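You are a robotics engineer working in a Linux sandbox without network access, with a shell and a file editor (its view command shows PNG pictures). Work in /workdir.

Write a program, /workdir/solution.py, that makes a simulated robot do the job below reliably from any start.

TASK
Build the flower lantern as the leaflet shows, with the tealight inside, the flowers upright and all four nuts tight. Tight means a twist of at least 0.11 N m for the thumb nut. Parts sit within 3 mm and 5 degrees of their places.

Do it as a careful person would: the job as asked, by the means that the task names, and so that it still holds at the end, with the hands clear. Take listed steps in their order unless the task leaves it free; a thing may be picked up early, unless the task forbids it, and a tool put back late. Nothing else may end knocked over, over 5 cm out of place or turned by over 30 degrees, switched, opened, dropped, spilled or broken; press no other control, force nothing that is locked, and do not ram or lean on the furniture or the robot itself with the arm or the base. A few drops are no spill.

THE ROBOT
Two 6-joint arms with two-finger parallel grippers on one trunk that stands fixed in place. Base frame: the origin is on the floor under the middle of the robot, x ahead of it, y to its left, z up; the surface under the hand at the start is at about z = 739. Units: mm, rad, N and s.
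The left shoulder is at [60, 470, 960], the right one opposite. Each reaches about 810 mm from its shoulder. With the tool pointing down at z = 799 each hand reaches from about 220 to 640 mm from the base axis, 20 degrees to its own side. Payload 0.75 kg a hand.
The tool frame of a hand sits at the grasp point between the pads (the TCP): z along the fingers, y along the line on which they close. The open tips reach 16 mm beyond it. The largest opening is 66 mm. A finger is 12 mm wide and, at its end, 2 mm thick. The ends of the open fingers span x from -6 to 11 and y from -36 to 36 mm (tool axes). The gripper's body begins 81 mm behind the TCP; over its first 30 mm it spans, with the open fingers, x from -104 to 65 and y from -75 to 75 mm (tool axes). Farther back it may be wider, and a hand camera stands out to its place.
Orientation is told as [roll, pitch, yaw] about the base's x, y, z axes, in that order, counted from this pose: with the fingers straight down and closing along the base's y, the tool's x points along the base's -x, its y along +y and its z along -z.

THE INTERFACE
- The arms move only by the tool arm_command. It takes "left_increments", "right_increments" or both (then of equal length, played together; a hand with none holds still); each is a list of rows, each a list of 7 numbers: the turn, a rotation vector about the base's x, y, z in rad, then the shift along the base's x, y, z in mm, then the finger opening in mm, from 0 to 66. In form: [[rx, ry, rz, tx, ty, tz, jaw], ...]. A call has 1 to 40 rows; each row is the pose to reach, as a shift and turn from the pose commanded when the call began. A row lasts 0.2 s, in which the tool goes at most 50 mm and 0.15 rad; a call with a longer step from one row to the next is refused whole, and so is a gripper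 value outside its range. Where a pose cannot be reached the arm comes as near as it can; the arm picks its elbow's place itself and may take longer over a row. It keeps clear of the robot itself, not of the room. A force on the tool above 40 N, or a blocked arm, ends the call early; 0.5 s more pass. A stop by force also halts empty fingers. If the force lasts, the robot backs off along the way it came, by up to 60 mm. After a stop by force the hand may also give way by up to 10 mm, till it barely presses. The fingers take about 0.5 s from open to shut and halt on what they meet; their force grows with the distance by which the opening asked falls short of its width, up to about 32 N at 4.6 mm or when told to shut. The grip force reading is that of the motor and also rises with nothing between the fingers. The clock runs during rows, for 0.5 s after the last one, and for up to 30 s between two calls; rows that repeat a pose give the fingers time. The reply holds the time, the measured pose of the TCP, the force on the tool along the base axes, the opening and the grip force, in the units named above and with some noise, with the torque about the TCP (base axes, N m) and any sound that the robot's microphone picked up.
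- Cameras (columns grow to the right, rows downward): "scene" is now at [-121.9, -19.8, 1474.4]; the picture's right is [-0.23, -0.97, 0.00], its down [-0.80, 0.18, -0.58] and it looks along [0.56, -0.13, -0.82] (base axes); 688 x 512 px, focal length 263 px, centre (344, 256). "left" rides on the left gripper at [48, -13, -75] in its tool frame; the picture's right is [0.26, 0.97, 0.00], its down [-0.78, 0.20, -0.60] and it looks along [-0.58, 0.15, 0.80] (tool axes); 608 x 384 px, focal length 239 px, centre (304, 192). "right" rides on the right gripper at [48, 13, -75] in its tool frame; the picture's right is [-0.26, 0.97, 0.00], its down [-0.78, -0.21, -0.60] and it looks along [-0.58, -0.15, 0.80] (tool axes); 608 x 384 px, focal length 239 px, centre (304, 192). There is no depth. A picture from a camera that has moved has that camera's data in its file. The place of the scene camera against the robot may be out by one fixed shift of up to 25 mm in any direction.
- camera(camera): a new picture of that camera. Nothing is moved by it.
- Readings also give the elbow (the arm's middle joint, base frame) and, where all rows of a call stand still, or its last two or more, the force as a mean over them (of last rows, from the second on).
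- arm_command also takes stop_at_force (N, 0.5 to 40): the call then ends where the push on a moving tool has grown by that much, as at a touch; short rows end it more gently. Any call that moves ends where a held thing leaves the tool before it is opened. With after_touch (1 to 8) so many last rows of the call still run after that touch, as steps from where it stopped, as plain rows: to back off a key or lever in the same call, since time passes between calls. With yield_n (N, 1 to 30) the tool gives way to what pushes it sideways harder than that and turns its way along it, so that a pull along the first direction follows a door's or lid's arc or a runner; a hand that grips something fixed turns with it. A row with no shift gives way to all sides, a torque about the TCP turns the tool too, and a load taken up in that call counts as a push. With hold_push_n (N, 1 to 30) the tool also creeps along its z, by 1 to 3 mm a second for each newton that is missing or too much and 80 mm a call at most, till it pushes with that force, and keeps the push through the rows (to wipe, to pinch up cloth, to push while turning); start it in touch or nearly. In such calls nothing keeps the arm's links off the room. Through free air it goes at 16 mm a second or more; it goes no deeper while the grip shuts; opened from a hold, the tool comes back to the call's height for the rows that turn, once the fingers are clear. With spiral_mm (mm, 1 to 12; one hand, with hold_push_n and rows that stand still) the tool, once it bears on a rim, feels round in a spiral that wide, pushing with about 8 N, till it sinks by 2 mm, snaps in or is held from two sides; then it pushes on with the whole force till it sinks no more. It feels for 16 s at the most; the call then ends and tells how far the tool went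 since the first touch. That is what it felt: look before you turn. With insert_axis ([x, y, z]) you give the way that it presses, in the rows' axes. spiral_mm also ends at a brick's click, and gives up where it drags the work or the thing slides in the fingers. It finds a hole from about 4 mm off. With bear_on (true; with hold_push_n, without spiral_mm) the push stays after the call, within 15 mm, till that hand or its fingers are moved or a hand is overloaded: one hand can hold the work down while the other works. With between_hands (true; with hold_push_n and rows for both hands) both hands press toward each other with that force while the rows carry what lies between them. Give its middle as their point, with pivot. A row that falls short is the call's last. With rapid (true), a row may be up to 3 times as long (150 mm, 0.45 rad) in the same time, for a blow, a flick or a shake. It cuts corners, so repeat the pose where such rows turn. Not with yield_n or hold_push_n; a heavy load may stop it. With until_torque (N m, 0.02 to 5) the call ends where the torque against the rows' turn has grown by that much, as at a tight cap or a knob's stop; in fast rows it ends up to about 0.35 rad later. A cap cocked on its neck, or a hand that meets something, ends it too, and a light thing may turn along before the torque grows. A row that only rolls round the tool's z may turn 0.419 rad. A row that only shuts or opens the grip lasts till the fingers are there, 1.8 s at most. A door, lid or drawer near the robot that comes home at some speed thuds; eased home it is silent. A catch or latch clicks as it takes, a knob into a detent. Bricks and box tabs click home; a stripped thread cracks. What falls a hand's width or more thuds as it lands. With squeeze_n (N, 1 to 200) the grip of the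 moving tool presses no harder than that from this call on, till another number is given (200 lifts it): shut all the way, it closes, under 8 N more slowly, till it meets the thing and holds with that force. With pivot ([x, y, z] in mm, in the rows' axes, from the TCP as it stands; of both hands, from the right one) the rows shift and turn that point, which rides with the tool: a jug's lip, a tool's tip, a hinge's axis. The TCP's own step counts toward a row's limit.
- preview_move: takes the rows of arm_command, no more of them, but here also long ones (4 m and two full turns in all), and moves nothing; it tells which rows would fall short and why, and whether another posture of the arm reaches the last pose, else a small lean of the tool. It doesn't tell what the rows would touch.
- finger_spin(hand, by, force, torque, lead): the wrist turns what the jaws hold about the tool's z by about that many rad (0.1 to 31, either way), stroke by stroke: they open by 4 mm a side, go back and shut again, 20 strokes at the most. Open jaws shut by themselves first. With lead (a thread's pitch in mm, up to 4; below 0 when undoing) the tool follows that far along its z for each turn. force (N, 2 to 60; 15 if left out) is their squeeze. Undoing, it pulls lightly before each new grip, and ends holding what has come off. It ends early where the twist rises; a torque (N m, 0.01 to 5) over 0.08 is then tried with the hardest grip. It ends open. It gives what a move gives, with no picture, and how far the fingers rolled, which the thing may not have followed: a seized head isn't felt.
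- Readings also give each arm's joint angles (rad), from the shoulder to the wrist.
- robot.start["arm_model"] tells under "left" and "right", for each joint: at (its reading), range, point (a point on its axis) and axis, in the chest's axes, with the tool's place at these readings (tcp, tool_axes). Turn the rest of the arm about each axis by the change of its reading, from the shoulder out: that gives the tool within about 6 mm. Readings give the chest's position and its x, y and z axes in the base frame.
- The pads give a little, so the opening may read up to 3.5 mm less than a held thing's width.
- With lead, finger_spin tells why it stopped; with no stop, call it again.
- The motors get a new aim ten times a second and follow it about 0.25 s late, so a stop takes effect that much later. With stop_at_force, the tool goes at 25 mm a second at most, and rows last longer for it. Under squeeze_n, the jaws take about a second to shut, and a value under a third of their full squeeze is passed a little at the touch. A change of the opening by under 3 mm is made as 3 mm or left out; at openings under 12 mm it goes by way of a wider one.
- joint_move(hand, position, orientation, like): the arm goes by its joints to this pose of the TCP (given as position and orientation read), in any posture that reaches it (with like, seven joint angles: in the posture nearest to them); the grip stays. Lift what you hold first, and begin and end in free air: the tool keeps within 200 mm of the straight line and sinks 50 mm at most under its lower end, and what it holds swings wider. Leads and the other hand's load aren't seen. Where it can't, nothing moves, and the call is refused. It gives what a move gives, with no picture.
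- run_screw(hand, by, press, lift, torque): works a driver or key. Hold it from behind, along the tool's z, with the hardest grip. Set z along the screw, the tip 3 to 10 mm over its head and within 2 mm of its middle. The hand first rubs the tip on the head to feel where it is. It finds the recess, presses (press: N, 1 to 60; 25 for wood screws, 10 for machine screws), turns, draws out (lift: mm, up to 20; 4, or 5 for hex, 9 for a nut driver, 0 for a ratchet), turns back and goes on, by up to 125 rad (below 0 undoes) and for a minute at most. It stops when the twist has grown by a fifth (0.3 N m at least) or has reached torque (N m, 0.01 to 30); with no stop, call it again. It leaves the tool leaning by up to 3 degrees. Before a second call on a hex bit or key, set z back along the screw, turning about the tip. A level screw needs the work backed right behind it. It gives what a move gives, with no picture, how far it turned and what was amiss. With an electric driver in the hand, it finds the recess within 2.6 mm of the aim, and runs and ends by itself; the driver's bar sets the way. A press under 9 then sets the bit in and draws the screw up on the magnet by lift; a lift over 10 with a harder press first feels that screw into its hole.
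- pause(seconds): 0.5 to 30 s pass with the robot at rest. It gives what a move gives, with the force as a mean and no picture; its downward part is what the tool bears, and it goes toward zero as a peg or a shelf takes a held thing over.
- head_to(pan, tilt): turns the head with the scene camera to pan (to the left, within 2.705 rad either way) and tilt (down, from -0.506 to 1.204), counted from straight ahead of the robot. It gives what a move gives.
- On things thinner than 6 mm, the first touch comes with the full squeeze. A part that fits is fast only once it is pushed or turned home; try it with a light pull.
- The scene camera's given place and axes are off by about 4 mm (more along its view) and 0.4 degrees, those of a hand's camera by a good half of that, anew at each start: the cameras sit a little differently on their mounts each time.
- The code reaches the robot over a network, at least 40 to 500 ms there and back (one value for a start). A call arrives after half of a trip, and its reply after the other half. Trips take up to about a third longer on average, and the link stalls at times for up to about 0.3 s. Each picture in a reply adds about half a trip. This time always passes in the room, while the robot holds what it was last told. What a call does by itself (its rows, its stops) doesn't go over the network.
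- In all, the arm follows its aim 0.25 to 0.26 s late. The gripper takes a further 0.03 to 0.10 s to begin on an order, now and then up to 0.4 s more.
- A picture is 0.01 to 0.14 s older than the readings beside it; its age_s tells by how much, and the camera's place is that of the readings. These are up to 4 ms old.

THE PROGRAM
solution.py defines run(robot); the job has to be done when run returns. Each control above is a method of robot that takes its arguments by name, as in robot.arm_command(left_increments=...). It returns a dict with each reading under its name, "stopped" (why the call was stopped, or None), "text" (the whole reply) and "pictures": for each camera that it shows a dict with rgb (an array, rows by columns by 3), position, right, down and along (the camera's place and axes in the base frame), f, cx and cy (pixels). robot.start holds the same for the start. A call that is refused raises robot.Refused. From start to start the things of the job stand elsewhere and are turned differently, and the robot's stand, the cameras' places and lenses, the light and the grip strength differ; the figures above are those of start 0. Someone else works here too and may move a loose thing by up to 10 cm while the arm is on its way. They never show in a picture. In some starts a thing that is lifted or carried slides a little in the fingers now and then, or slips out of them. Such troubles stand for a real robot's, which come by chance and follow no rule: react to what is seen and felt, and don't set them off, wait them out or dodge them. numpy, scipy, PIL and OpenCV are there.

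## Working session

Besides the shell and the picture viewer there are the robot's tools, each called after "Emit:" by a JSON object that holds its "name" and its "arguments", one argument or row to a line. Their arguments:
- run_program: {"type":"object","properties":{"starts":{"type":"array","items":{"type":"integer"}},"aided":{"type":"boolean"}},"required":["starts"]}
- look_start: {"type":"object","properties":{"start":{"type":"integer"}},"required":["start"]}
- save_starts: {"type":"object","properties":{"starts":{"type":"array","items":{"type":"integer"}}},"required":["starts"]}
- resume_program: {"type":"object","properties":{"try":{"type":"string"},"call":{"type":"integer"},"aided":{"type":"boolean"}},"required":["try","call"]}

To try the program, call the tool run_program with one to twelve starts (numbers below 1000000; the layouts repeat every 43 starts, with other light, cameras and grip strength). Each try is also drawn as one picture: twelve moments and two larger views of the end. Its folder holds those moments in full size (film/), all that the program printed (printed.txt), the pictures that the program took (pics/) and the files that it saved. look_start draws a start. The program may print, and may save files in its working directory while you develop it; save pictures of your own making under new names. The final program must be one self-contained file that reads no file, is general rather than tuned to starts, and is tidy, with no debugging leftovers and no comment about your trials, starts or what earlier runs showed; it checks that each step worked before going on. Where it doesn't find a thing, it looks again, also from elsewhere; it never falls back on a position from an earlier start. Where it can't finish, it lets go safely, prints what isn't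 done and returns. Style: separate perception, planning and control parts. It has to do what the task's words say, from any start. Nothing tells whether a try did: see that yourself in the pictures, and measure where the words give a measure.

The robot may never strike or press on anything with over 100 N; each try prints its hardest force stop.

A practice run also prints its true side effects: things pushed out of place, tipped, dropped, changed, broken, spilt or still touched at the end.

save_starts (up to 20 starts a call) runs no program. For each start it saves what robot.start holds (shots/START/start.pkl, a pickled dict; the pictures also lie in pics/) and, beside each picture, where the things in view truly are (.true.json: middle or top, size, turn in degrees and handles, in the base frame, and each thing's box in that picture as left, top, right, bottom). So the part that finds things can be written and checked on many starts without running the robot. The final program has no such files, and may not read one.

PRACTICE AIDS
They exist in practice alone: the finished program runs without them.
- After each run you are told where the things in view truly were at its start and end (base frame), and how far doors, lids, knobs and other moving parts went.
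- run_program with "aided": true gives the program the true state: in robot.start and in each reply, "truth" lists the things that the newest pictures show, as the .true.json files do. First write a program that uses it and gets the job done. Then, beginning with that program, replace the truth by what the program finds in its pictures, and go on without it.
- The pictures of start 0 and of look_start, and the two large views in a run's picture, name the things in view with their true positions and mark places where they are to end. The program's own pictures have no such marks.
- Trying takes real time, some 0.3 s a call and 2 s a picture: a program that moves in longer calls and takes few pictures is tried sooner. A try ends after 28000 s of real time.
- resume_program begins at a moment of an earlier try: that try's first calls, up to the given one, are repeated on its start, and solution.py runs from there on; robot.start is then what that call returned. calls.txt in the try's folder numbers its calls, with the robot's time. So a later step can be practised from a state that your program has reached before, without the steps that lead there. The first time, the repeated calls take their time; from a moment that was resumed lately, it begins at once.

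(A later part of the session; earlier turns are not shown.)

Emit:
{"name": "run_program", "arguments": {
  "starts": [300,301,302,303,304,305,306,307,308,309,310,311],
  "aided": false
}}

```text
start 300: the program ran to its end; ended at 1459 s after 1033 calls; force stops 0; side effects: none; picture: runs/040_start300/film.png
truly, at the start (base frame, mm): lantern base middle [513.0, -101.0, 810.0], turned -80.0 degrees; battery tealight middle [432.0, 234.0, 768.0], turned 136.0 degrees; lantern roof middle [350.0, -1.0, 771.0], turned 87.0 degrees; grooved post middle [575.0, 205.0, 796.0], turned -90.0 degrees; flower pane middle [545.0, -190.0, 793.0], turned 0.0 degrees; grooved post middle [575.0, 133.0, 796.0], turned -90.0 degrees; flower pane middle [545.0, -246.0, 793.0], turned 0.0 degrees; grooved post middle [500.0, 205.0, 796.0], turned -90.0 degrees; flower pane middle [545.0, -302.0, 793.0], turned 0.0 degrees; grooved post middle [500.0, 133.0, 796.0], turned -90.0 degrees; flower pane middle [545.0, -358.0, 793.0], turned 0.0 degrees; thumb nut middle [495.0, 76.0, 756.0], turned 152.0 degrees; thumb nut middle [539.0, 75.0, 756.0], turned 71.0 degrees; thumb nut middle [480.0, -268.0, 756.0], turned 117.0 degrees; thumb nut middle [447.0, -328.0, 756.0], turned -109.0 degrees; lantern making board middle [475.0, -70.0, 752.0], turned -90.0 degrees
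truly, at the end (base frame, mm): lantern base middle [389.0, -131.0, 809.0], turned -99.0 degrees; lantern roof middle [389.0, -131.0, 877.0], turned 81.0 degrees; grooved post middle [422.0, -177.0, 810.0], turned 171.0 degrees; flower pane middle [349.0, -124.0, 812.0], turned 81.0 degrees; grooved post middle [343.0, -165.0, 810.0], turned 171.0 degrees; flower pane middle [383.0, -171.0, 812.0], turned -8.0 degrees; flower pane middle [395.0, -91.0, 812.0], turned -9.0 degrees; grooved post middle [355.0, -85.0, 810.0], turned 171.0 degrees; thumb nut middle [434.0, -98.0, 868.0], turned -142.0 degrees; thumb nut middle [343.0, -165.0, 867.0], turned 142.0 degrees; thumb nut middle [355.0, -86.0, 868.0], turned -37.0 degrees; thumb nut middle [422.0, -177.0, 868.0], turned -37.0 degrees; large blue mat middle [405.0, -560.0, 740.0], turned 174.0 degrees
Trouble: the roof can't be cleared out of the lantern's way.
Trouble: the roof can't be cleared out of the lantern's way.
Trouble: the tealight is not where it was.
The lantern is built.

start 301: the program ran to its end; ended at 1863 s after 1084 calls; force stops 0; side effects: none; picture: runs/040_start301/film.png
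truly, at the start (base frame, mm): lantern base middle [366.0, -72.0, 810.0], turned -86.0 degrees; battery tealight middle [210.0, -55.0, 763.0], turned 157.0 degrees; lantern roof middle [274.0, 129.0, 771.0], turned -47.0 degrees; grooved post middle [475.0, 155.0, 796.0], turned -90.0 degrees; flower pane middle [445.0, -240.0, 793.0], turned 0.0 degrees; grooved post middle [475.0, 83.0, 796.0], turned -90.0 degrees; flower pane middle [445.0, -296.0, 793.0], turned 0.0 degrees; grooved post middle [400.0, 155.0, 796.0], turned -90.0 degrees; flower pane middle [445.0, -352.0, 793.0], turned 0.0 degrees; grooved post middle [400.0, 83.0, 796.0], turned -90.0 degrees; flower pane middle [445.0, -408.0, 793.0], turned 0.0 degrees; thumb nut middle [362.0, -312.0, 756.0], turned -13.0 degrees; thumb nut middle [512.0, -44.0, 757.0], turned 56.0 degrees; thumb nut middle [337.0, -397.0, 756.0], turned 170.0 degrees; thumb nut middle [272.0, -432.0, 756.0], turned -141.0 degrees; lantern making board middle [375.0, -120.0, 752.0], turned -90.0 degrees
truly, at the end (base frame, mm): lantern base middle [317.0, -411.0, 809.0], turned 62.0 degrees; lantern roof middle [317.0, -411.0, 877.0], turned 61.0 degrees; grooved post middle [263.0, -427.0, 810.0], turned -27.0 degrees; grooved post middle [300.0, -357.0, 810.0], turned -28.0 degrees; flower pane middle [282.0, -392.0, 812.0], turned -118.0 degrees; thumb nut middle [333.0, -465.0, 868.0], turned -148.0 degrees; thumb nut middle [371.0, -394.0, 868.0], turned -41.0 degrees; thumb nut middle [263.0, -427.0, 868.0], turned 105.0 degrees; thumb nut middle [300.0, -357.0, 868.0], turned -154.0 degrees; large blue mat middle [305.0, -610.0, 740.0], turned 174.0 degrees; large blue mat middle [580.0, -513.0, 740.0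], turned 177.0 degrees; lantern making board middle [375.0, -120.0, 752.0], turned -90.0 degrees
Trouble: the nut has tipped between the fingers.
Trouble: the nut isn't seen between the fingers.
Trouble: the nut is not where it was.
The lantern is built.

start 302: the program ran to its end; ended at 1365 s after 906 calls; force stops 0; side effects: none; picture: runs/040_start302/film.png
truly, at the start (base frame, mm): lantern base middle [424.0, 1.0, 809.0], turned -133.0 degrees; battery tealight middle [635.0, 153.0, 766.0], turned -50.0 degrees; lantern roof middle [401.0, 273.0, 771.0], turned 151.0 degrees; grooved post middle [575.0, 255.0, 796.0], turned -90.0 degrees; flower pane middle [545.0, -140.0, 793.0], turned 0.0 degrees; grooved post middle [575.0, 183.0, 796.0], turned -90.0 degrees; flower pane middle [545.0, -196.0, 793.0], turned 0.0 degrees; grooved post middle [500.0, 255.0, 796.0], turned -90.0 degrees; flower pane middle [545.0, -252.0, 793.0], turned 0.0 degrees; grooved post middle [500.0, 183.0, 796.0], turned -90.0 degrees; flower pane middle [545.0, -308.0, 793.0], turned 0.0 degrees; thumb nut middle [353.0, 161.0, 756.0], turned -117.0 degrees; thumb nut middle [541.0, 123.0, 756.0], turned -85.0 degrees; thumb nut middle [440.0, -226.0, 756.0], turned 60.0 degrees; thumb nut middle [467.0, -296.0, 756.0], turned -21.0 degrees; lantern making board middle [475.0, -20.0, 752.0], turned -90.0 degrees
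truly, at the end (base frame, mm): lantern base middle [412.0, -102.0, 809.0], turned -147.0 degrees; lantern roof middle [411.0, -102.0, 877.0], turned 33.0 degrees; grooved post middle [356.0, -91.0, 810.0], turned -146.0 degrees; flower pane middle [390.0, -69.0, 812.0], turned 33.0 degrees; grooved post middle [400.0, -158.0, 810.0], turned -147.0 degrees; flower pane middle [379.0, -125.0, 812.0], turned -57.0 degrees; grooved post middle [423.0, -47.0, 810.0], turned -147.0 degrees; thumb nut middle [356.0, -91.0, 868.0], turned 109.0 degrees; thumb nut middle [400.0, -158.0, 868.0], turned 71.0 degrees; thumb nut middle [423.0, -47.0, 868.0], turned -168.0 degrees; thumb nut middle [467.0, -114.0, 868.0], turned 126.0 degrees; large blue mat middle [405.0, -510.0, 740.0], turned 174.0 degrees; bag of wadding middle [474.0, -749.0, 775.0]; grey parts tray middle [160.0, -670.0, 645.0], turned 180.0 degrees
The lantern is built.

start 303: the program ran to its end; ended at 1278 s after 838 calls; force stops 0; side effects: none; picture: runs/040_start303/film.png
truly, at the start (base frame, mm): lantern base middle [462.0, -32.0, 810.0], turned 71.0 degrees; battery tealight middle [588.0, -161.0, 765.0], turned -146.0 degrees; lantern roof middle [318.0, 189.0, 771.0], turned -40.0 degrees; grooved post middle [525.0, 255.0, 796.0], turned -90.0 degrees; flower pane middle [495.0, -140.0, 793.0], turned 0.0 degrees; grooved post middle [525.0, 183.0, 796.0], turned -90.0 degrees; flower pane middle [495.0, -196.0, 793.0], turned 0.0 degrees; grooved post middle [450.0, 255.0, 796.0], turned -90.0 degrees; flower pane middle [495.0, -252.0, 793.0], turned 0.0 degrees; grooved post middle [450.0, 183.0, 796.0], turned -90.0 degrees; flower pane middle [495.0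, -308.0, 793.0], turned 0.0 degrees; thumb nut middle [415.0, -188.0, 756.0], turned -148.0 degrees; thumb nut middle [320.0, -173.0, 756.0], turned -105.0 degrees; thumb nut middle [556.0, -232.0, 757.0], turned 78.0 degrees; thumb nut middle [330.0, -323.0, 756.0], turned 103.0 degrees; lantern making board middle [425.0, -20.0, 752.0], turned -90.0 degrees
truly, at the end (base frame, mm): lantern base middle [342.0, -72.0, 809.0], turned 27.0 degrees; lantern roof middle [341.0, -71.0, 877.0], turned -64.0 degrees; grooved post middle [396.0, -90.0, 810.0], turned -153.0 degrees; flower pane middle [360.0, -108.0, 812.0], turned 27.0 degrees; grooved post middle [324.0, -126.0, 810.0], turned -153.0 degrees; flower pane middle [324.0, -36.0, 812.0], turned 27.0 degrees; grooved post middle [288.0, -54.0, 810.0], turned -154.0 degrees; flower pane middle [306.0, -90.0, 812.0], turned 116.0 degrees; grooved post middle [360.0, -18.0, 810.0], turned -154.0 degrees; thumb nut middle [360.0, -18.0, 868.0], turned 33.0 degrees; thumb nut middle [395.0, -90.0, 868.0], turned 38.0 degrees; thumb nut middle [324.0, -125.0, 868.0], turned -142.0 degrees; thumb nut middle [288.0, -54.0, 867.0], turned -83.0 degrees; large blue mat middle [355.0, -510.0, 740.0], turned 174.0 degrees; bag of wadding middle [424.0, -749.0, 775.0]
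The lantern is built.

start 304: the program ran to its end; ended at 1210 s after 878 calls; force stops 0; side effects: none; picture: runs/040_start304/film.png
truly, at the start (base frame, mm): lantern base middle [307.0, -18.0, 809.0], turned -99.0 degrees; battery tealight middle [523.0, 37.0, 769.0], turned 12.0 degrees; lantern roof middle [302.0, 166.0, 771.0], turned -19.0 degrees; grooved post middle [475.0, 255.0, 796.0], turned -90.0 degrees; flower pane middle [445.0, -140.0, 793.0], turned 0.0 degrees; grooved post middle [475.0, 183.0, 796.0], turned -90.0 degrees; flower pane middle [445.0, -196.0, 793.0], turned 0.0 degrees; grooved post middle [400.0, 255.0, 796.0], turned -90.0 degrees; flower pane middle [445.0, -252.0, 793.0], turned 0.0 degrees; grooved post middle [400.0, 183.0, 796.0], turned -90.0 degrees; flower pane middle [445.0, -308.0, 793.0], turned 0.0 degrees; thumb nut middle [337.0, -199.0, 756.0], turned -39.0 degrees; thumb nut middle [433.0, -44.0, 756.0], turned 175.0 degrees; thumb nut middle [536.0, -246.0, 752.0], turned -30.0 degrees; lantern making board middle [375.0, -20.0, 752.0], turned -90.0 degrees; grey silicone mat middle [478.0, -3.0, 741.0], turned 180.0 degrees
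truly, at the end (base frame, mm): lantern base middle [314.0, -17.0, 809.0], turned -112.0 degrees; lantern roof middle [312.0, -18.0, 877.0], turned -22.0 degrees; flower pane middle [276.0, -2.0, 812.0], turned 68.0 degrees; grooved post middle [291.0, 35.0, 810.0], turned 159.0 degrees; grooved post middle [262.0, -39.0, 810.0], turned 158.0 degrees; thumb nut middle [336.0, -69.0, 868.0], turned -177.0 degrees; thumb nut middle [291.0, 35.0, 868.0], turned 104.0 degrees; thumb nut middle [366.0, 5.0, 868.0], turned 179.0 degrees; thumb nut middle [261.0, -39.0, 868.0], turned 13.0 degrees; large blue mat middle [305.0, -510.0, 740.0], turned 174.0 degrees; bag of wadding middle [374.0, -749.0, 775.0]; large blue mat middle [580.0, -413.0, 740.0], turned 177.0 degrees
Trouble: the grip missed the nut.
The lantern is built.

start 305: the program ran to its end; ended at 1538 s after 1234 calls; force stops 0; side effects: none; picture: runs/040_start305/film.png
truly, at the start (base frame, mm): lantern base middle [565.0, -43.0, 810.0], turned -90.0 degrees; battery tealight middle [428.0, -152.0, 768.0], turned 170.0 degrees; lantern roof middle [404.0, 41.0, 771.0], turned 170.0 degrees; grooved post middle [625.0, 255.0, 796.0], turned -90.0 degrees; flower pane middle [595.0, -140.0, 793.0], turned 0.0 degrees; grooved post middle [625.0, 183.0, 796.0], turned -90.0 degrees; flower pane middle [595.0, -196.0, 793.0], turned 0.0 degrees; grooved post middle [550.0, 255.0, 796.0], turned -90.0 degrees; flower pane middle [595.0, -252.0, 793.0], turned 0.0 degrees; grooved post middle [550.0, 183.0, 796.0], turned -90.0 degrees; flower pane middle [595.0, -308.0, 793.0], turned 0.0 degrees; thumb nut middle [385.0, -257.0, 756.0], turned 8.0 degrees; thumb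 nut middle [521.0, -183.0, 756.0], turned 65.0 degrees; thumb nut middle [460.0, -289.0, 756.0], turned -116.0 degrees; thumb nut middle [396.0, -321.0, 756.0], turned 150.0 degrees; lantern making board middle [525.0, -20.0, 752.0], turned -90.0 degrees
truly, at the end (base frame, mm): lantern base middle [456.0, -198.0, 809.0], turned -123.0 degrees; lantern roof middle [455.0, -198.0, 877.0], turned 148.0 degrees; flower pane middle [422.0, -176.0, 812.0], turned 57.0 degrees; grooved post middle [444.0, -143.0, 810.0], turned -122.0 degrees; flower pane middle [434.0, -232.0, 812.0], turned -32.0 degrees; grooved post middle [400.0, -211.0, 810.0], turned -122.0 degrees; thumb nut middle [400.0, -210.0, 868.0], turned 170.0 degrees; thumb nut middle [468.0, -253.0, 868.0], turned -145.0 degrees; thumb nut middle [511.0, -186.0, 868.0], turned -51.0 degrees; thumb nut middle [443.0, -143.0, 868.0], turned 83.0 degrees; large blue mat middle [455.0, -510.0, 740.0], turned 174.0 degrees; grey parts tray middle [210.0, -670.0, 645.0], turned 180.0 degrees
Trouble: the tealight is not where it was.
Trouble: the lantern is not where it was.
The lantern is built.

start 306: the program ran to its end; ended at 1160 s after 873 calls; force stops 0; side effects: none; picture: runs/040_start306/film.png
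truly, at the start (base frame, mm): lantern base middle [501.0, -24.0, 810.0], turned -170.0 degrees; battery tealight middle [521.0, 127.0, 769.0], turned 143.0 degrees; lantern roof middle [352.0, 93.0, 771.0], turned 0.0 degrees; grooved post middle [575.0, 255.0, 796.0], turned -90.0 degrees; flower pane middle [545.0, -140.0, 793.0], turned 0.0 degrees; grooved post middle [575.0, 183.0, 796.0], turned -90.0 degrees; flower pane middle [545.0, -196.0, 793.0], turned 0.0 degrees; grooved post middle [500.0, 255.0, 796.0], turned -90.0 degrees; flower pane middle [545.0, -252.0, 793.0], turned 0.0 degrees; grooved post middle [500.0, 183.0, 796.0], turned -90.0 degrees; flower pane middle [545.0, -308.0, 793.0], turned 0.0 degrees; thumb nut middle [341.0, -229.0, 756.0], turned 174.0 degrees; thumb nut middle [352.0, -20.0, 756.0], turned 12.0 degrees; thumb nut middle [381.0, -310.0, 756.0], turned 83.0 degrees; thumb nut middle [455.0, -321.0, 756.0], turned -17.0 degrees; lantern making board middle [475.0, -20.0, 752.0], turned -90.0 degrees
truly, at the end (base frame, mm): lantern base middle [381.0, -119.0, 809.0], turned -176.0 degrees; battery tealight middle [380.0, -119.0, 788.0], turned -33.0 degrees; lantern roof middle [380.0, -118.0, 877.0], turned 94.0 degrees; grooved post middle [423.0, -156.0, 810.0], turned -177.0 degrees; flower pane middle [383.0, -158.0, 812.0], turned 4.0 degrees; grooved post middle [338.0, -81.0, 810.0], turned -176.0 degrees; flower pane middle [378.0, -79.0, 812.0], turned 4.0 degrees; grooved post middle [343.0, -161.0, 810.0], turned -176.0 degrees; flower pane middle [340.0, -122.0, 812.0], turned 94.0 degrees; grooved post middle [418.0, -76.0, 810.0], turned -176.0 degrees; flower pane middle [420.0, -116.0, 812.0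], turned 93.0 degrees; thumb nut middle [423.0, -156.0, 868.0], turned -97.0 degrees; thumb nut middle [343.0, -161.0, 867.0], turned 176.0 degrees; thumb nut middle [418.0, -76.0, 868.0], turned -146.0 degrees; thumb nut middle [338.0, -82.0, 867.0], turned 175.0 degrees; large blue mat middle [405.0, -510.0, 740.0], turned 174.0 degrees
The lantern is built.

start 307: the program ran to its end; ended at 1600 s after 916 calls; force stops 0; side effects: none; picture: runs/040_start307/film.png
truly, at the start (base frame, mm): lantern base middle [525.0, 80.0, 810.0], turned -90.0 degrees; battery tealight middle [445.0, 413.0, 764.0], turned 38.0 degrees; lantern roof middle [374.0, 100.0, 771.0], turned -61.0 degrees; grooved post middle [575.0, 355.0, 796.0], turned -90.0 degrees; flower pane middle [545.0, -40.0, 793.0], turned 0.0 degrees; grooved post middle [575.0, 283.0, 796.0], turned -90.0 degrees; flower pane middle [545.0, -96.0, 793.0], turned 0.0 degrees; grooved post middle [500.0, 355.0, 796.0], turned -90.0 degrees; flower pane middle [545.0, -152.0, 793.0], turned 0.0 degrees; grooved post middle [500.0, 283.0, 796.0], turned -90.0 degrees; flower pane middle [545.0, -208.0, 793.0], turned 0.0 degrees; thumb nut middle [452.0, -32.0, 756.0], turned 90.0 degrees; thumb nut middle [419.0, -101.0, 756.0], turned 175.0 degrees; thumb nut middle [394.0, -206.0, 756.0], turned -110.0 degrees; thumb nut middle [460.0, -226.0, 756.0], turned -159.0 degrees; bag of wadding middle [474.0, -649.0, 775.0]
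truly, at the end (base frame, mm): lantern base middle [392.0, -110.0, 809.0], turned -64.0 degrees; lantern roof middle [391.0, -110.0, 877.0], turned 25.0 degrees; flower pane middle [409.0, -145.0, 812.0], turned 25.0 degrees; grooved post middle [373.0, -163.0, 810.0], turned -154.0 degrees; flower pane middle [374.0, -74.0, 812.0], turned 26.0 degrees; grooved post middle [410.0, -56.0, 810.0], turned -154.0 degrees; flower pane middle [356.0, -127.0, 812.0], turned 116.0 degrees; grooved post middle [338.0, -91.0, 809.0], turned -154.0 degrees; thumb nut middle [338.0, -91.0, 867.0], turned -87.0 degrees; thumb nut middle [410.0, -56.0, 868.0], turned -5.0 degrees; thumb nut middle [445.0, -128.0, 868.0], turned 132.0 degrees; thumb nut middle [373.0, -163.0, 868.0], turned -15.0 degrees; large blue mat middle [405.0, -410.0, 740.0], turned 174.0 degrees; bag of wadding middle [474.0, -649.0, 775.0]; grey parts tray middle [160.0, -570.0, 645.0], turned 180.0 degrees; foam sheet pack middle [155.0, -680.0, 688.0], turned 180.0 degrees
The lantern is built.

start 308: the program ran to its end; ended at 1434 s after 1000 calls; force stops 0; side effects: none; picture: runs/040_start308/film.png
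truly, at the start (base frame, mm): lantern base middle [454.0, 101.0, 810.0], turned 107.0 degrees; battery tealight middle [405.0, 291.0, 769.0], turned 78.0 degrees; lantern roof middle [291.0, 10.0, 771.0], turned 12.0 degrees; grooved post middle [525.0, 305.0, 796.0], turned -90.0 degrees; flower pane middle [495.0, -90.0, 793.0], turned 0.0 degrees; grooved post middle [525.0, 233.0, 796.0], turned -90.0 degrees; flower pane middle [495.0, -146.0, 793.0], turned 0.0 degrees; grooved post middle [450.0, 305.0, 796.0], turned -90.0 degrees; flower pane middle [495.0, -202.0, 793.0], turned 0.0 degrees; grooved post middle [450.0, 233.0, 796.0], turned -90.0 degrees; flower pane middle [495.0, -258.0, 793.0], turned 0.0 degrees; thumb nut middle [583.0, 140.0, 752.0], turned -149.0 degrees; thumb nut middle [385.0, -281.0, 756.0], turned -171.0 degrees; lantern making board middle [425.0, 30.0, 752.0], turned -90.0 degrees; grey silicone mat middle [528.0, 48.0, 741.0], turned 180.0 degrees
truly, at the end (base frame, mm): lantern base middle [369.0, -2.0, 809.0], turned 95.0 degrees; lantern roof middle [369.0, -2.0, 877.0], turned 94.0 degrees; grooved post middle [412.0, -39.0, 810.0], turned -175.0 degrees; grooved post middle [406.0, 41.0, 810.0], turned -175.0 degrees; flower pane middle [329.0, -5.0, 812.0], turned 94.0 degrees; grooved post middle [332.0, -45.0, 810.0], turned -175.0 degrees; grooved post middle [326.0, 35.0, 810.0], turned -175.0 degrees; flower pane middle [408.0, 1.0, 813.0], turned 94.0 degrees; thumb nut middle [405.0, 41.0, 868.0], turned 28.0 degrees; thumb nut middle [412.0, -39.0, 868.0], turned -14.0 degrees; thumb nut middle [332.0, -45.0, 868.0], turned 160.0 degrees; thumb nut middle [325.0, 34.0, 868.0], turned -45.0 degrees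; large blue mat middle [355.0, -460.0, 740.0], turned 174.0 degrees; bag of wadding middle [424.0, -699.0, 775.0]; grey parts tray middle [110.0, -620.0, 645.0], turned 180.0 degrees
Trouble: the right arm was stopped: stopped in row 6 (right hand): the held thing left the tool; the commanded pose is now the measured one.
Trouble: the rod's tip isn't seen.
The lantern is built.

start 309: the program ran to its end; ended at 861 s after 524 calls; force stops 0; side effects: none; picture: runs/040_start309/film.png
truly, at the start (base frame, mm): lantern base middle [525.0, 80.0, 810.0], turned -90.0 degrees; battery tealight middle [615.0, 177.0, 769.0], turned 19.0 degrees; lantern roof middle [381.0, 320.0, 771.0], turned -128.0 degrees; grooved post middle [575.0, 355.0, 796.0], turned -90.0 degrees; flower pane middle [545.0, -40.0, 793.0], turned 0.0 degrees; grooved post middle [575.0, 283.0, 796.0], turned -90.0 degrees; flower pane middle [545.0, -96.0, 793.0], turned 0.0 degrees; grooved post middle [500.0, 355.0, 796.0], turned -90.0 degrees; flower pane middle [545.0, -152.0, 793.0], turned 0.0 degrees; grooved post middle [500.0, 283.0, 796.0], turned -90.0 degrees; flower pane middle [545.0, -208.0, 793.0], turned 0.0 degrees; thumb nut middle [397.0, 64.0, 756.0], turned 38.0 degrees; thumb nut middle [456.0, -142.0, 756.0], turned -175.0 degrees; thumb nut middle [380.0, -230.0, 756.0], turned -163.0 degrees; bag of wadding middle [474.0, -649.0, 775.0]; lantern making board middle [475.0, 80.0, 752.0], turned -90.0 degrees
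truly, at the end (base frame, mm): lantern base middle [406.0, 65.0, 809.0], turned -104.0 degrees; battery tealight middle [348.0, 316.0, 781.0], turned 72.0 degrees; lantern roof middle [391.0, 321.0, 771.0], turned -128.0 degrees; grooved post middle [575.0, 355.0, 796.0], turned -90.0 degrees; flower pane middle [545.0, -40.0, 793.0], turned 0.0 degrees; grooved post middle [575.0, 283.0, 796.0], turned -90.0 degrees; flower pane middle [545.0, -96.0, 793.0], turned 0.0 degrees; grooved post middle [500.0, 355.0, 796.0], turned -90.0 degrees; flower pane middle [545.0, -152.0, 793.0], turned 0.0 degrees; grooved post middle [500.0, 283.0, 796.0], turned -90.0 degrees; flower pane middle [545.0, -208.0, 793.0], turned 0.0 degrees; thumb nut middle [355.0, -279.0, 745.0], turned 174.0 degrees; thumb nut middle [456.0, -142.0, 756.0], turned -175.0 degrees; thumb nut middle [380.0, -230.0, 756.0], turned -163.0 degrees; large blue mat middle [405.0, -410.0, 740.0], turned 174.0 degrees; bag of wadding middle [474.0, -649.0, 775.0]
Trouble: the tealight is not where it was.
Trouble: no tealight was found.
Trouble: no tealight was found.
Trouble: no tealight was found.
Not done: 1 x tealight not built in, 4 x post not built in, 4 x pane not built in, 1 x roof not built in, 4 x nut not built in.

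start 310: the program ran to its end; ended at 1194 s after 849 calls; force stops 0; side effects: none; picture: runs/040_start310/film.png
truly, at the start (base frame, mm): lantern base middle [525.0, -20.0, 810.0], turned -90.0 degrees; battery tealight middle [605.0, 105.0, 769.0], turned 139.0 degrees; lantern roof middle [391.0, 191.0, 771.0], turned 33.0 degrees; grooved post middle [575.0, 255.0, 796.0], turned -90.0 degrees; flower pane middle [545.0, -140.0, 793.0], turned 0.0 degrees; grooved post middle [575.0, 183.0, 796.0], turned -90.0 degrees; flower pane middle [545.0, -196.0, 793.0], turned 0.0 degrees; grooved post middle [500.0, 255.0, 796.0], turned -90.0 degrees; flower pane middle [545.0, -252.0, 793.0], turned 0.0 degrees; grooved post middle [500.0, 183.0, 796.0], turned -90.0 degrees; flower pane middle [545.0, -308.0, 793.0], turned 0.0 degrees; thumb nut middle [315.0, -81.0, 745.0], turned 81.0 degrees; thumb nut middle [330.0, -31.0, 756.0], turned -60.0 degrees; thumb nut middle [400.0, -313.0, 756.0], turned -123.0 degrees; thumb nut middle [466.0, -279.0, 756.0], turned 46.0 degrees; lantern making board middle [475.0, -20.0, 752.0], turned -90.0 degrees
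truly, at the end (base frame, mm): lantern base middle [399.0, -102.0, 809.0], turned -96.0 degrees; lantern roof middle [399.0, -102.0, 877.0], turned 84.0 degrees; grooved post middle [435.0, -146.0, 810.0], turned 174.0 degrees; flower pane middle [361.0, -97.0, 812.0], turned 84.0 degrees; flower pane middle [396.0, -141.0, 812.0], turned -6.0 degrees; grooved post middle [356.0, -137.0, 810.0], turned 174.0 degrees; grooved post middle [364.0, -57.0, 810.0], turned 174.0 degrees; thumb nut middle [364.0, -58.0, 868.0], turned -82.0 degrees; thumb nut middle [443.0, -66.0, 868.0], turned 82.0 degrees; thumb nut middle [355.0, -137.0, 868.0], turned -2.0 degrees; thumb nut middle [435.0, -146.0, 868.0], turned 172.0 degrees; large blue mat middle [405.0, -510.0, 740.0], turned 174.0 degrees; bag of wadding middle [474.0, -749.0, 775.0]; grey parts tray middle [160.0, -670.0, 645.0], turned 180.0 degrees
The lantern is built.

start 311: the program ran to its end; ended at 1191 s after 908 calls; force stops 0; side effects: none; picture: runs/040_start311/film.png
truly, at the start (base frame, mm): lantern base middle [510.0, 63.0, 810.0], turned 89.0 degrees; battery tealight middle [342.0, 77.0, 768.0], turned 84.0 degrees; lantern roof middle [382.0, 294.0, 771.0], turned 12.0 degrees; grooved post middle [575.0, 355.0, 796.0], turned -90.0 degrees; flower pane middle [545.0, -40.0, 793.0], turned 0.0 degrees; grooved post middle [575.0, 283.0, 796.0], turned -90.0 degrees; flower pane middle [545.0, -96.0, 793.0], turned 0.0 degrees; grooved post middle [500.0, 355.0, 796.0], turned -90.0 degrees; flower pane middle [545.0, -152.0, 793.0], turned 0.0 degrees; grooved post middle [500.0, 283.0, 796.0], turned -90.0 degrees; flower pane middle [545.0, -208.0,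 793.0], turned 0.0 degrees; thumb nut middle [316.0, 147.0, 750.0], turned 103.0 degrees; thumb nut middle [367.0, 17.0, 756.0], turned -121.0 degrees; thumb nut middle [462.0, -145.0, 756.0], turned 31.0 degrees; thumb nut middle [346.0, -189.0, 756.0], turned 113.0 degrees; lantern making board middle [475.0, 80.0, 752.0], turned -90.0 degrees
truly, at the end (base frame, mm): lantern base middle [393.0, -104.0, 809.0], turned 80.0 degrees; lantern roof middle [392.0, -103.0, 877.0], turned 80.0 degrees; grooved post middle [425.0, -150.0, 810.0], turned -100.0 degrees; flower pane middle [354.0, -96.0, 812.0], turned 80.0 degrees; flower pane middle [386.0, -143.0, 812.0], turned -10.0 degrees; grooved post middle [347.0, -136.0, 810.0], turned -101.0 degrees; grooved post middle [361.0, -57.0, 810.0], turned -100.0 degrees; flower pane middle [401.0, -64.0, 812.0], turned -10.0 degrees; thumb nut middle [347.0, -136.0, 867.0], turned -96.0 degrees; thumb nut middle [439.0, -71.0, 868.0], turned -10.0 degrees; thumb nut middle [425.0, -150.0, 868.0], turned -177.0 degrees; thumb nut middle [361.0, -57.0, 868.0], turned 4.0 degrees; large blue mat middle [405.0, -410.0, 740.0], turned 174.0 degrees; bag of wadding middle [474.0, -649.0, 775.0]; grey parts tray middle [160.0, -570.0, 645.0], turned 180.0 degrees; foam sheet pack middle [155.0, -680.0, 688.0], turned 180.0 degrees
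The lantern is built.
```

```bash
cd /workdir; ls runs/040_start309; cat runs/040_start309/printed.txt; cmp solution.py keep040/solution.py && echo same
```

```text
calls.txt
film
film.png
pics
printed.txt
solution.py
Trouble: the tealight is not where it was.
Trouble: no tealight was found.
Trouble: no tealight was found.
Trouble: no tealight was found.
Not done: 1 x tealight not built in, 4 x post not built in, 4 x pane not built in, 1 x roof not built in, 4 x nut not built in.
same
```

View /workdir/runs/040_start309/film.png

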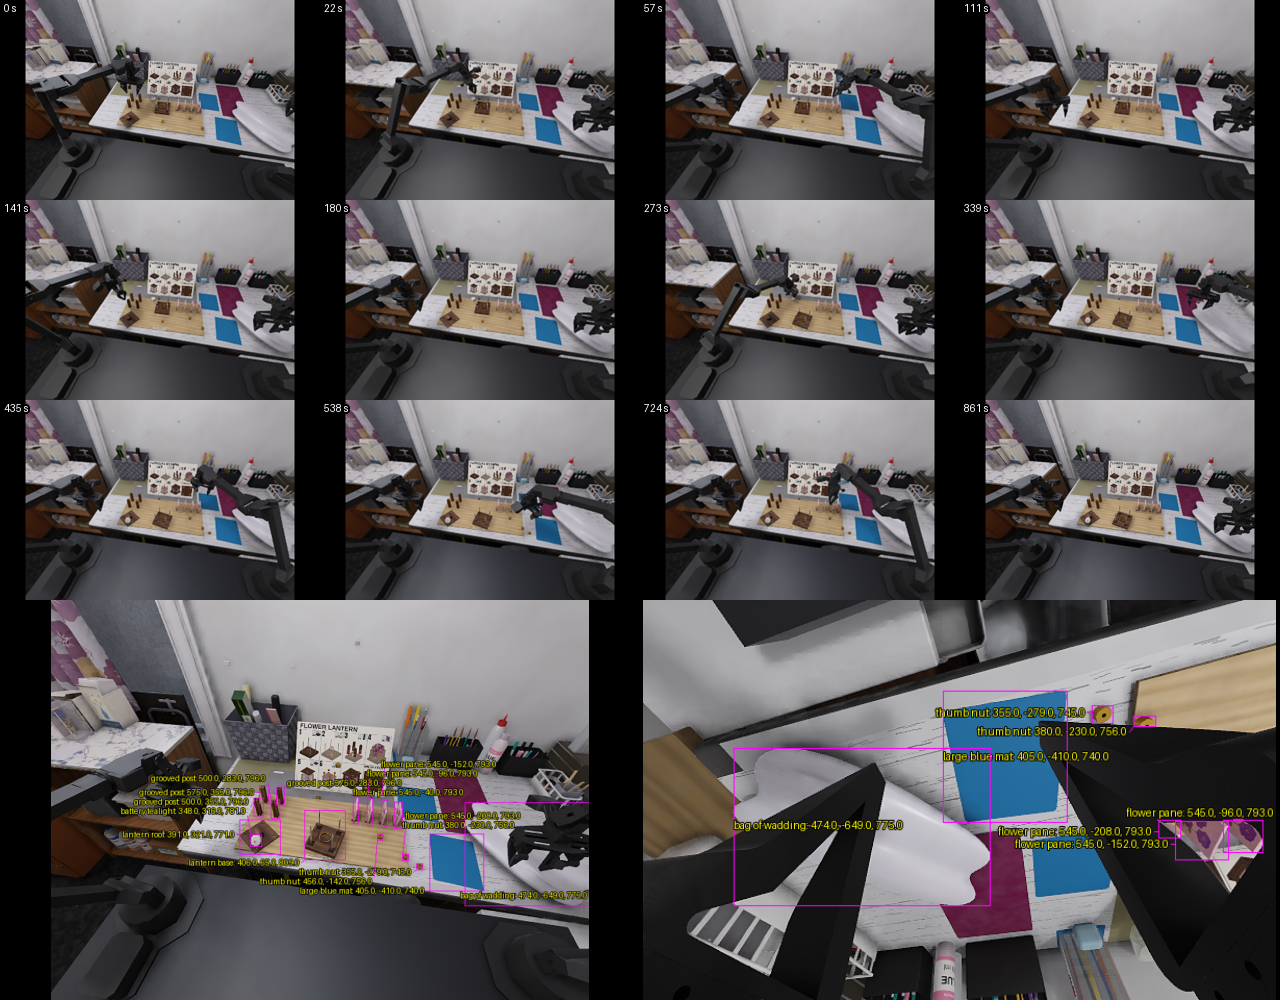

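```bash
cd /workdir && sed -n 1,260p runs/040_start309/calls.txt | cut -c1-110 | awk 'NR>60' | head -200; ls runs/040_start309/pics | wc -l; ls runs/040_start309/film
```

```text
61 75.3 s camera
62 79.1 s arm_command
63 111.0 s arm_command
64 111.0 s camera
65 112.6 s arm_command
66 112.7 s camera
67 115.1 s arm_command
68 115.1 s camera
69 117.6 s arm_command
70 117.7 s camera
71 119.9 s arm_command
72 119.9 s camera
73 123.3 s arm_command
74 123.4 s camera
75 125.3 s arm_command
76 125.4 s camera
77 127.6 s arm_command
78 127.6 s camera
79 130.2 s arm_command
80 130.3 s camera
81 132.5 s arm_command
82 132.5 s camera
83 134.9 s arm_command
84 135.0 s camera
85 137.0 s arm_command
86 137.0 s camera
87 141.0 s arm_command
88 141.1 s camera
89 145.3 s arm_command
90 146.6 s arm_command
91 146.7 s camera
92 148.3 s arm_command
93 148.3 s camera
94 150.5 s arm_command
95 150.6 s camera
96 152.9 s arm_command
97 153.0 s camera
98 155.2 s arm_command
99 155.2 s camera
100 158.6 s arm_command
101 158.7 s camera
102 160.7 s arm_command
103 160.7 s camera
104 162.9 s arm_command
105 162.9 s camera
106 165.6 s arm_command
107 165.6 s camera
108 167.8 s arm_command
109 167.8 s camera
110 170.2 s arm_command
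111 170.3 s camera
112 172.4 s arm_command
113 172.4 s camera
114 176.4 s arm_command
115 176.5 s camera
116 180.1 s arm_command
117 213.1 s arm_command
118 213.2 s camera
119 214.6 s arm_command
120 215.8 s arm_command
121 216.5 s arm_command
122 217.3 s arm_command
123 218.1 s arm_command
124 218.9 s arm_command
125 219.7 s arm_command
126 220.5 s arm_command
127 221.4 s arm_command
128 221.5 s camera
129 223.3 s arm_command
130 223.3 s camera
131 229.4 s arm_command
132 229.5 s camera
133 231.0 s arm_command
134 232.5 s arm_command
135 233.3 s arm_command
136 235.5 s arm_command
137 237.5 s arm_command
138 237.5 s camera
139 242.4 s arm_command
140 245.9 s arm_command
141 246.0 s camera
142 247.5 s arm_command
143 248.8 s arm_command
144 249.6 s arm_command
145 250.5 s arm_command
146 252.1 s arm_command
147 252.1 s camera
148 254.4 s arm_command
149 254.6 s camera
150 256.6 s arm_command
151 256.7 s camera
152 258.1 s arm_command
153 258.1 s camera
154 259.9 s arm_command
155 259.9 s camera
156 261.8 s arm_command
157 261.9 s camera
158 263.9 s arm_command
159 264.6 s arm_command
160 265.6 s arm_command
161 267.3 s arm_command
162 267.4 s camera
163 272.7 s arm_command
164 272.7 s camera
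165 274.2 s arm_command
166 275.5 s arm_command
167 276.3 s arm_command
168 278.4 s arm_command
169 278.5 s camera
170 280.1 s arm_command
171 280.1 s camera
172 283.9 s arm_command
173 283.9 s camera
174 285.6 s arm_command
175 287.1 s arm_command
176 287.9 s arm_command
177 288.8 s arm_command
178 290.6 s arm_command
179 290.7 s camera
180 291.5 s arm_command
181 294.1 s arm_command
182 295.8 s arm_command
183 296.6 s arm_command
184 297.3 s arm_command
185 299.1 s arm_command
186 299.1 s camera
187 300.7 s arm_command
188 300.8 s camera
189 303.0 s arm_command
190 303.0 s camera
191 305.4 s arm_command
192 305.5 s camera
193 307.7 s arm_command
194 307.7 s camera
195 311.2 s arm_command
196 311.3 s camera
197 313.4 s arm_command
198 313.5 s camera
199 315.7 s arm_command
200 315.7 s camera
201 318.4 s arm_command
202 318.5 s camera
203 320.7 s arm_command
204 320.7 s camera
205 322.9 s arm_command
206 322.9 s camera
207 324.9 s arm_command
208 325.0 s camera
209 329.0 s arm_command
210 329.0 s camera
211 333.2 s arm_command
212 334.6 s arm_command
213 334.6 s camera
214 336.2 s arm_command
215 336.3 s camera
216 338.6 s arm_command
217 338.6 s camera
218 341.2 s arm_command
219 341.3 s camera
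220 343.5 s arm_command
221 343.5 s camera
222 346.9 s arm_command
223 346.9 s camera
224 348.9 s arm_command
225 349.0 s camera
226 351.2 s arm_command
227 351.2 s camera
228 353.8 s arm_command
229 353.9 s camera
230 356.3 s arm_command
231 356.3 s camera
232 358.7 s arm_command
233 358.8 s camera
234 360.8 s arm_command
235 360.8 s camera
236 364.8 s arm_command
237 364.9 s camera
238 368.3 s arm_command
239 391.0 s arm_command
240 391.1 s camera
241 392.7 s arm_command
242 392.7 s camera
243 394.9 s arm_command
244 394.9 s camera
245 397.3 s arm_command
246 397.4 s camera
247 399.6 s arm_command
248 399.6 s camera
249 403.0 s arm_command
250 403.1 s camera
251 405.1 s arm_command
252 405.1 s camera
253 407.3 s arm_command
254 407.4 s camera
255 410.0 s arm_command
256 410.0 s camera
257 412.2 s arm_command
258 412.2 s camera
259 414.4 s arm_command
260 414.5 s camera
458
00_0s.png
01_22s.png
02_57s.png
03_111s.png
04_141s.png
05_180s.png
06_273s.png
07_339s.png
08_435s.png
09_538s.png
10_724s.png
11_861s.png
```

```bash
cd /workdir && cat dev/p9_task.py
```

```text
# ======================================================================================
# The job
# ======================================================================================

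MOST_STEPS, MOST_TROUBLES, MOST_TROUBLES_IN_A_ROW, MOST_DRAGS_IN_A_ROW = 90, 12, 4, 5


class Builder:
    """Does, step by step, what the state of the bench calls for."""

    def __init__(self, robot):
        arms = {side: Arm(robot, side) for side in SIDES}
        self.bench = Bench()
        self.planner = Planner(self.bench, {side: arm.kinematics for side, arm in arms.items()})
        self.hands = {side: Hand(arm, self.planner) for side, arm in arms.items()}
        self.surveys = self.drags = 0  # the drags since a part was last built in
        self.early_views = []  # kept until the arms are calibrated
        self.calibrated = self.started = False

    def hand(self, side):
        """The hand of that side, with the other one out of its way."""
        for hand in self.hands.values():
            if hand.side != side:
                hand.park()
        return self.hands[side]

    def calibrate(self, views):
        """Finds the cameras' colour casts, the arms' errors and the board, by which the frame is levelled."""
        for side, hand in self.hands.items():
            own = [view for view in views if view.side == side]
            hand.arm.balance = white_balance(own)
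            for view in own:
                view.balance = hand.arm.balance
        calibrate(views, [view.free for view in views])
        board = find_board(views)
        self.bench.board = levelled(board)
        for hand in self.hands.values():
            hand.arm.kinematics.stand = self.bench.board @ inverse(board)
        for view in views:
            view.locate()
        self.calibrated = True

    def look_round(self):
        """Surveys the bench with both hands, and again from elsewhere while a part is missing."""
        for hand in self.hands.values():
            hand.withdraw()
        views = []
        for _ in range(2):
            views += [view for side in SIDES for view in self.hand(side).survey(self.surveys)]
            self.surveys += 1
            if not self.calibrated:
                self.early_views += views
                self.calibrate(self.early_views)
                self.early_views = []
            take_stock(views, self.bench, [hand.part for hand in self.hands.values() if hand.part], not self.started)
            if not any(self.bench.missing(shape) for shape in SEATS):
                break

    def shift(self, sites, parts, users=None):
        """Shifts one of the parts, or else a neighbour that keeps the hands from it; tells whether it could."""
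        plans = [sites.shifting(part, users) for part in parts]
        if all(plan[0] == np.inf for plan in plans):
            plans += [sites.shifting(other, keep_clear=[part]) for part in parts for other in self.planner.hindering(part)]
        cost, part, side, grip, place = min(plans, key=lambda plan: plan[0])
        if cost == np.inf:
            return False
        log("SHIFT", part.shape.name, txt(part.pose), "->", txt(place), side, "%.0f" % np.degrees(grip.tilt), "%.1f" % cost)
        hand = self.hand(side)
        hand.take(part, grip)
        if hand.placing([place]) is not None:
            hand.put([place])
        return True

    def set_down(self, hand):
        """Stands what a hand holds on a free place, a pane in a rack."""
        part, bench = hand.part, self.bench
        if part.shape is PANE:
            places = [rack.pose for rack in bench.racks
                      if all(np.linalg.norm(pane.middle - rack.middle) > 50 for pane in bench.loose(PANE))]
        else:
            holds = [(0, hand.side, held, hand.grip.width) for held in hand.ways_held()]
            places = [self.planner.setting_down(part, holds, [(hand.side, grip) for grip in BUILDING_GRIPS[part.shape][::2]])[2]]
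        if places and places[0] is not None:
            return self.hand(hand.side).put(places)
        if part.shape is not PANE:
            self.hand(hand.side).lay_down()
        raise Trouble(f"no place was found to stand the {part.shape.name} on")

    def go_on_with(self, hand):
        """Builds in, or else sets down, what a hand holds after some trouble."""
        shape = hand.part.shape
        if shape is self.bench.due() and hand.grip in BUILDING_GRIPS[shape] and (shape is PANE or not hand.part.retried):
            hand.part.retried = True
            for seat in self.bench.open_seats(shape):
                if hand.seating(seat) is not None:
                    return self.hand(hand.side).build(seat)
        self.set_down(hand)

    def retighten(self, nut):
        grip, obstacles = BUILDING_GRIPS[NUT][0], self.planner.obstacles(nut)
        cost, side = min((self.planner.building(side, NUT, nut.seat, grip.held, grip.width, obstacles)[0], side) for side in SIDES)
        if cost == np.inf:
            raise Trouble("a nut on its rod is out of reach")
        self.hand(side).return_to(nut)
        self.hands[side].screw_down(nut)

    def move_lantern(self, sites):
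        """Clears the lantern's route of one part or, if it is clear, drags the lantern."""
        blockers = sites.blockers()
        if blockers:
            sizes = sorted({part.shape.radius for part in blockers}, reverse=True)
            if not any(self.shift(sites, [part for part in blockers if part.shape.radius == size]) for size in sizes):
                raise Trouble(f"the {blockers[0].shape.name} can't be cleared out of the lantern's way")
            return
        if self.drags >= MOST_DRAGS_IN_A_ROW:
            raise Trouble(f"no place for the lantern lets the hands build in the {self.bench.due().name}")
        self.drags += 1
        side, grip, route = self.planner.dragging(sites.shifts[sites.next_route])
        log("DRAG", txt(self.bench.base.pose), route[-1], len(route), "of", len(sites.next_route), side, grip.point, "%.0f" % np.degrees(grip.tilt))
        self.hand(side).drag(grip, route)

    def step(self):
        bench, planner, shape = self.bench, self.planner, self.bench.due()
        for hand in self.hands.values():
            if hand.part is not None:
                return self.go_on_with(hand)
        for nut in bench.built(NUT):
            if not nut.tight:
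                return self.retighten(nut)
        if shape is None:
            return
        if not bench.loose(shape):
            raise Trouble(f"no {shape.name} was found")
        self.started = True
        sites = Sites(planner)
        if sites.hopeless():
            raise Trouble(f"the {shape.name}'s seat is out of the hands' reach")
        if bench.fallen() and self.shift(sites, bench.fallen()):
            return
        if len(sites.next_route) > 1:
            return self.move_lantern(sites)
        options = planner.building_options(shape)
        for seat, ways in options.items():
            plan = planner.direct(bench.loose(shape), ways)
            if plan is not None:
                part, side, grip = plan
                log("BUILD", shape.name, txt(part.pose), "seat", seat, side, "%.0f" % np.degrees(grip.tilt))
                if shape is ROOF:
                    self.hand(side).inspect(shape, seat, grip)
                self.hand(side).take(part, grip)
                self.drags = 0
                return self.hands[side].build(seat) if self.hands[side].grip is grip else None
        users = [way[1:] for way in next(iter(options.values()))[:6]]
        if users and shape is not PANE and self.shift(sites, bench.loose(shape), users):
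            return
        sites = Sites(planner, stay=False)
        if len(sites.next_route) == 1:
            raise Trouble(f"no way was found to build in the {shape.name}")
        self.move_lantern(sites)

    def undone(self):
        left = [f"{len(self.bench.open_seats(shape))} x {shape.name} not built in" for shape in SEATS if self.bench.open_seats(shape)]
        return left + ["a nut not tight" for nut in self.bench.built(NUT) if not nut.tight]

    def work(self, setbacks):
        """Builds until all is done or there has been too much trouble, that is, one of the setbacks."""
        troubles, in_a_row, unsure = 0, 0, True
        for hand in self.hands.values():
            hand.arm.take_charge()
        for _ in range(MOST_STEPS):
            if not self.undone() or troubles >= MOST_TROUBLES or in_a_row >= MOST_TROUBLES_IN_A_ROW:
                break
            try:
                if unsure:
                    self.look_round()
                self.step()
                in_a_row, unsure = 0, False
            except setbacks as trouble:
                print(f"Trouble: {trouble}.")
                log_trouble()
                troubles, in_a_row, unsure = troubles + 1, in_a_row + 1, True

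    def finish(self, setbacks):
        """Sets down whatever is still held and takes the hands away."""
        for hand, way in itertools.product(self.hands.values(), (self.set_down, Hand.lay_down)):
            try:
                hand.withdraw()
                if hand.part is not None:
                    way(hand)
                    hand.park()
            except setbacks as trouble:
                print(f"Trouble: {trouble}.")


def run(robot):
    builder, setbacks = Builder(robot), (Trouble, robot.Refused)
    builder.work(setbacks)
    builder.finish(setbacks)
    print("Not done: " + ", ".join(builder.undone()) + "." if builder.undone() else "The lantern is built.")
```

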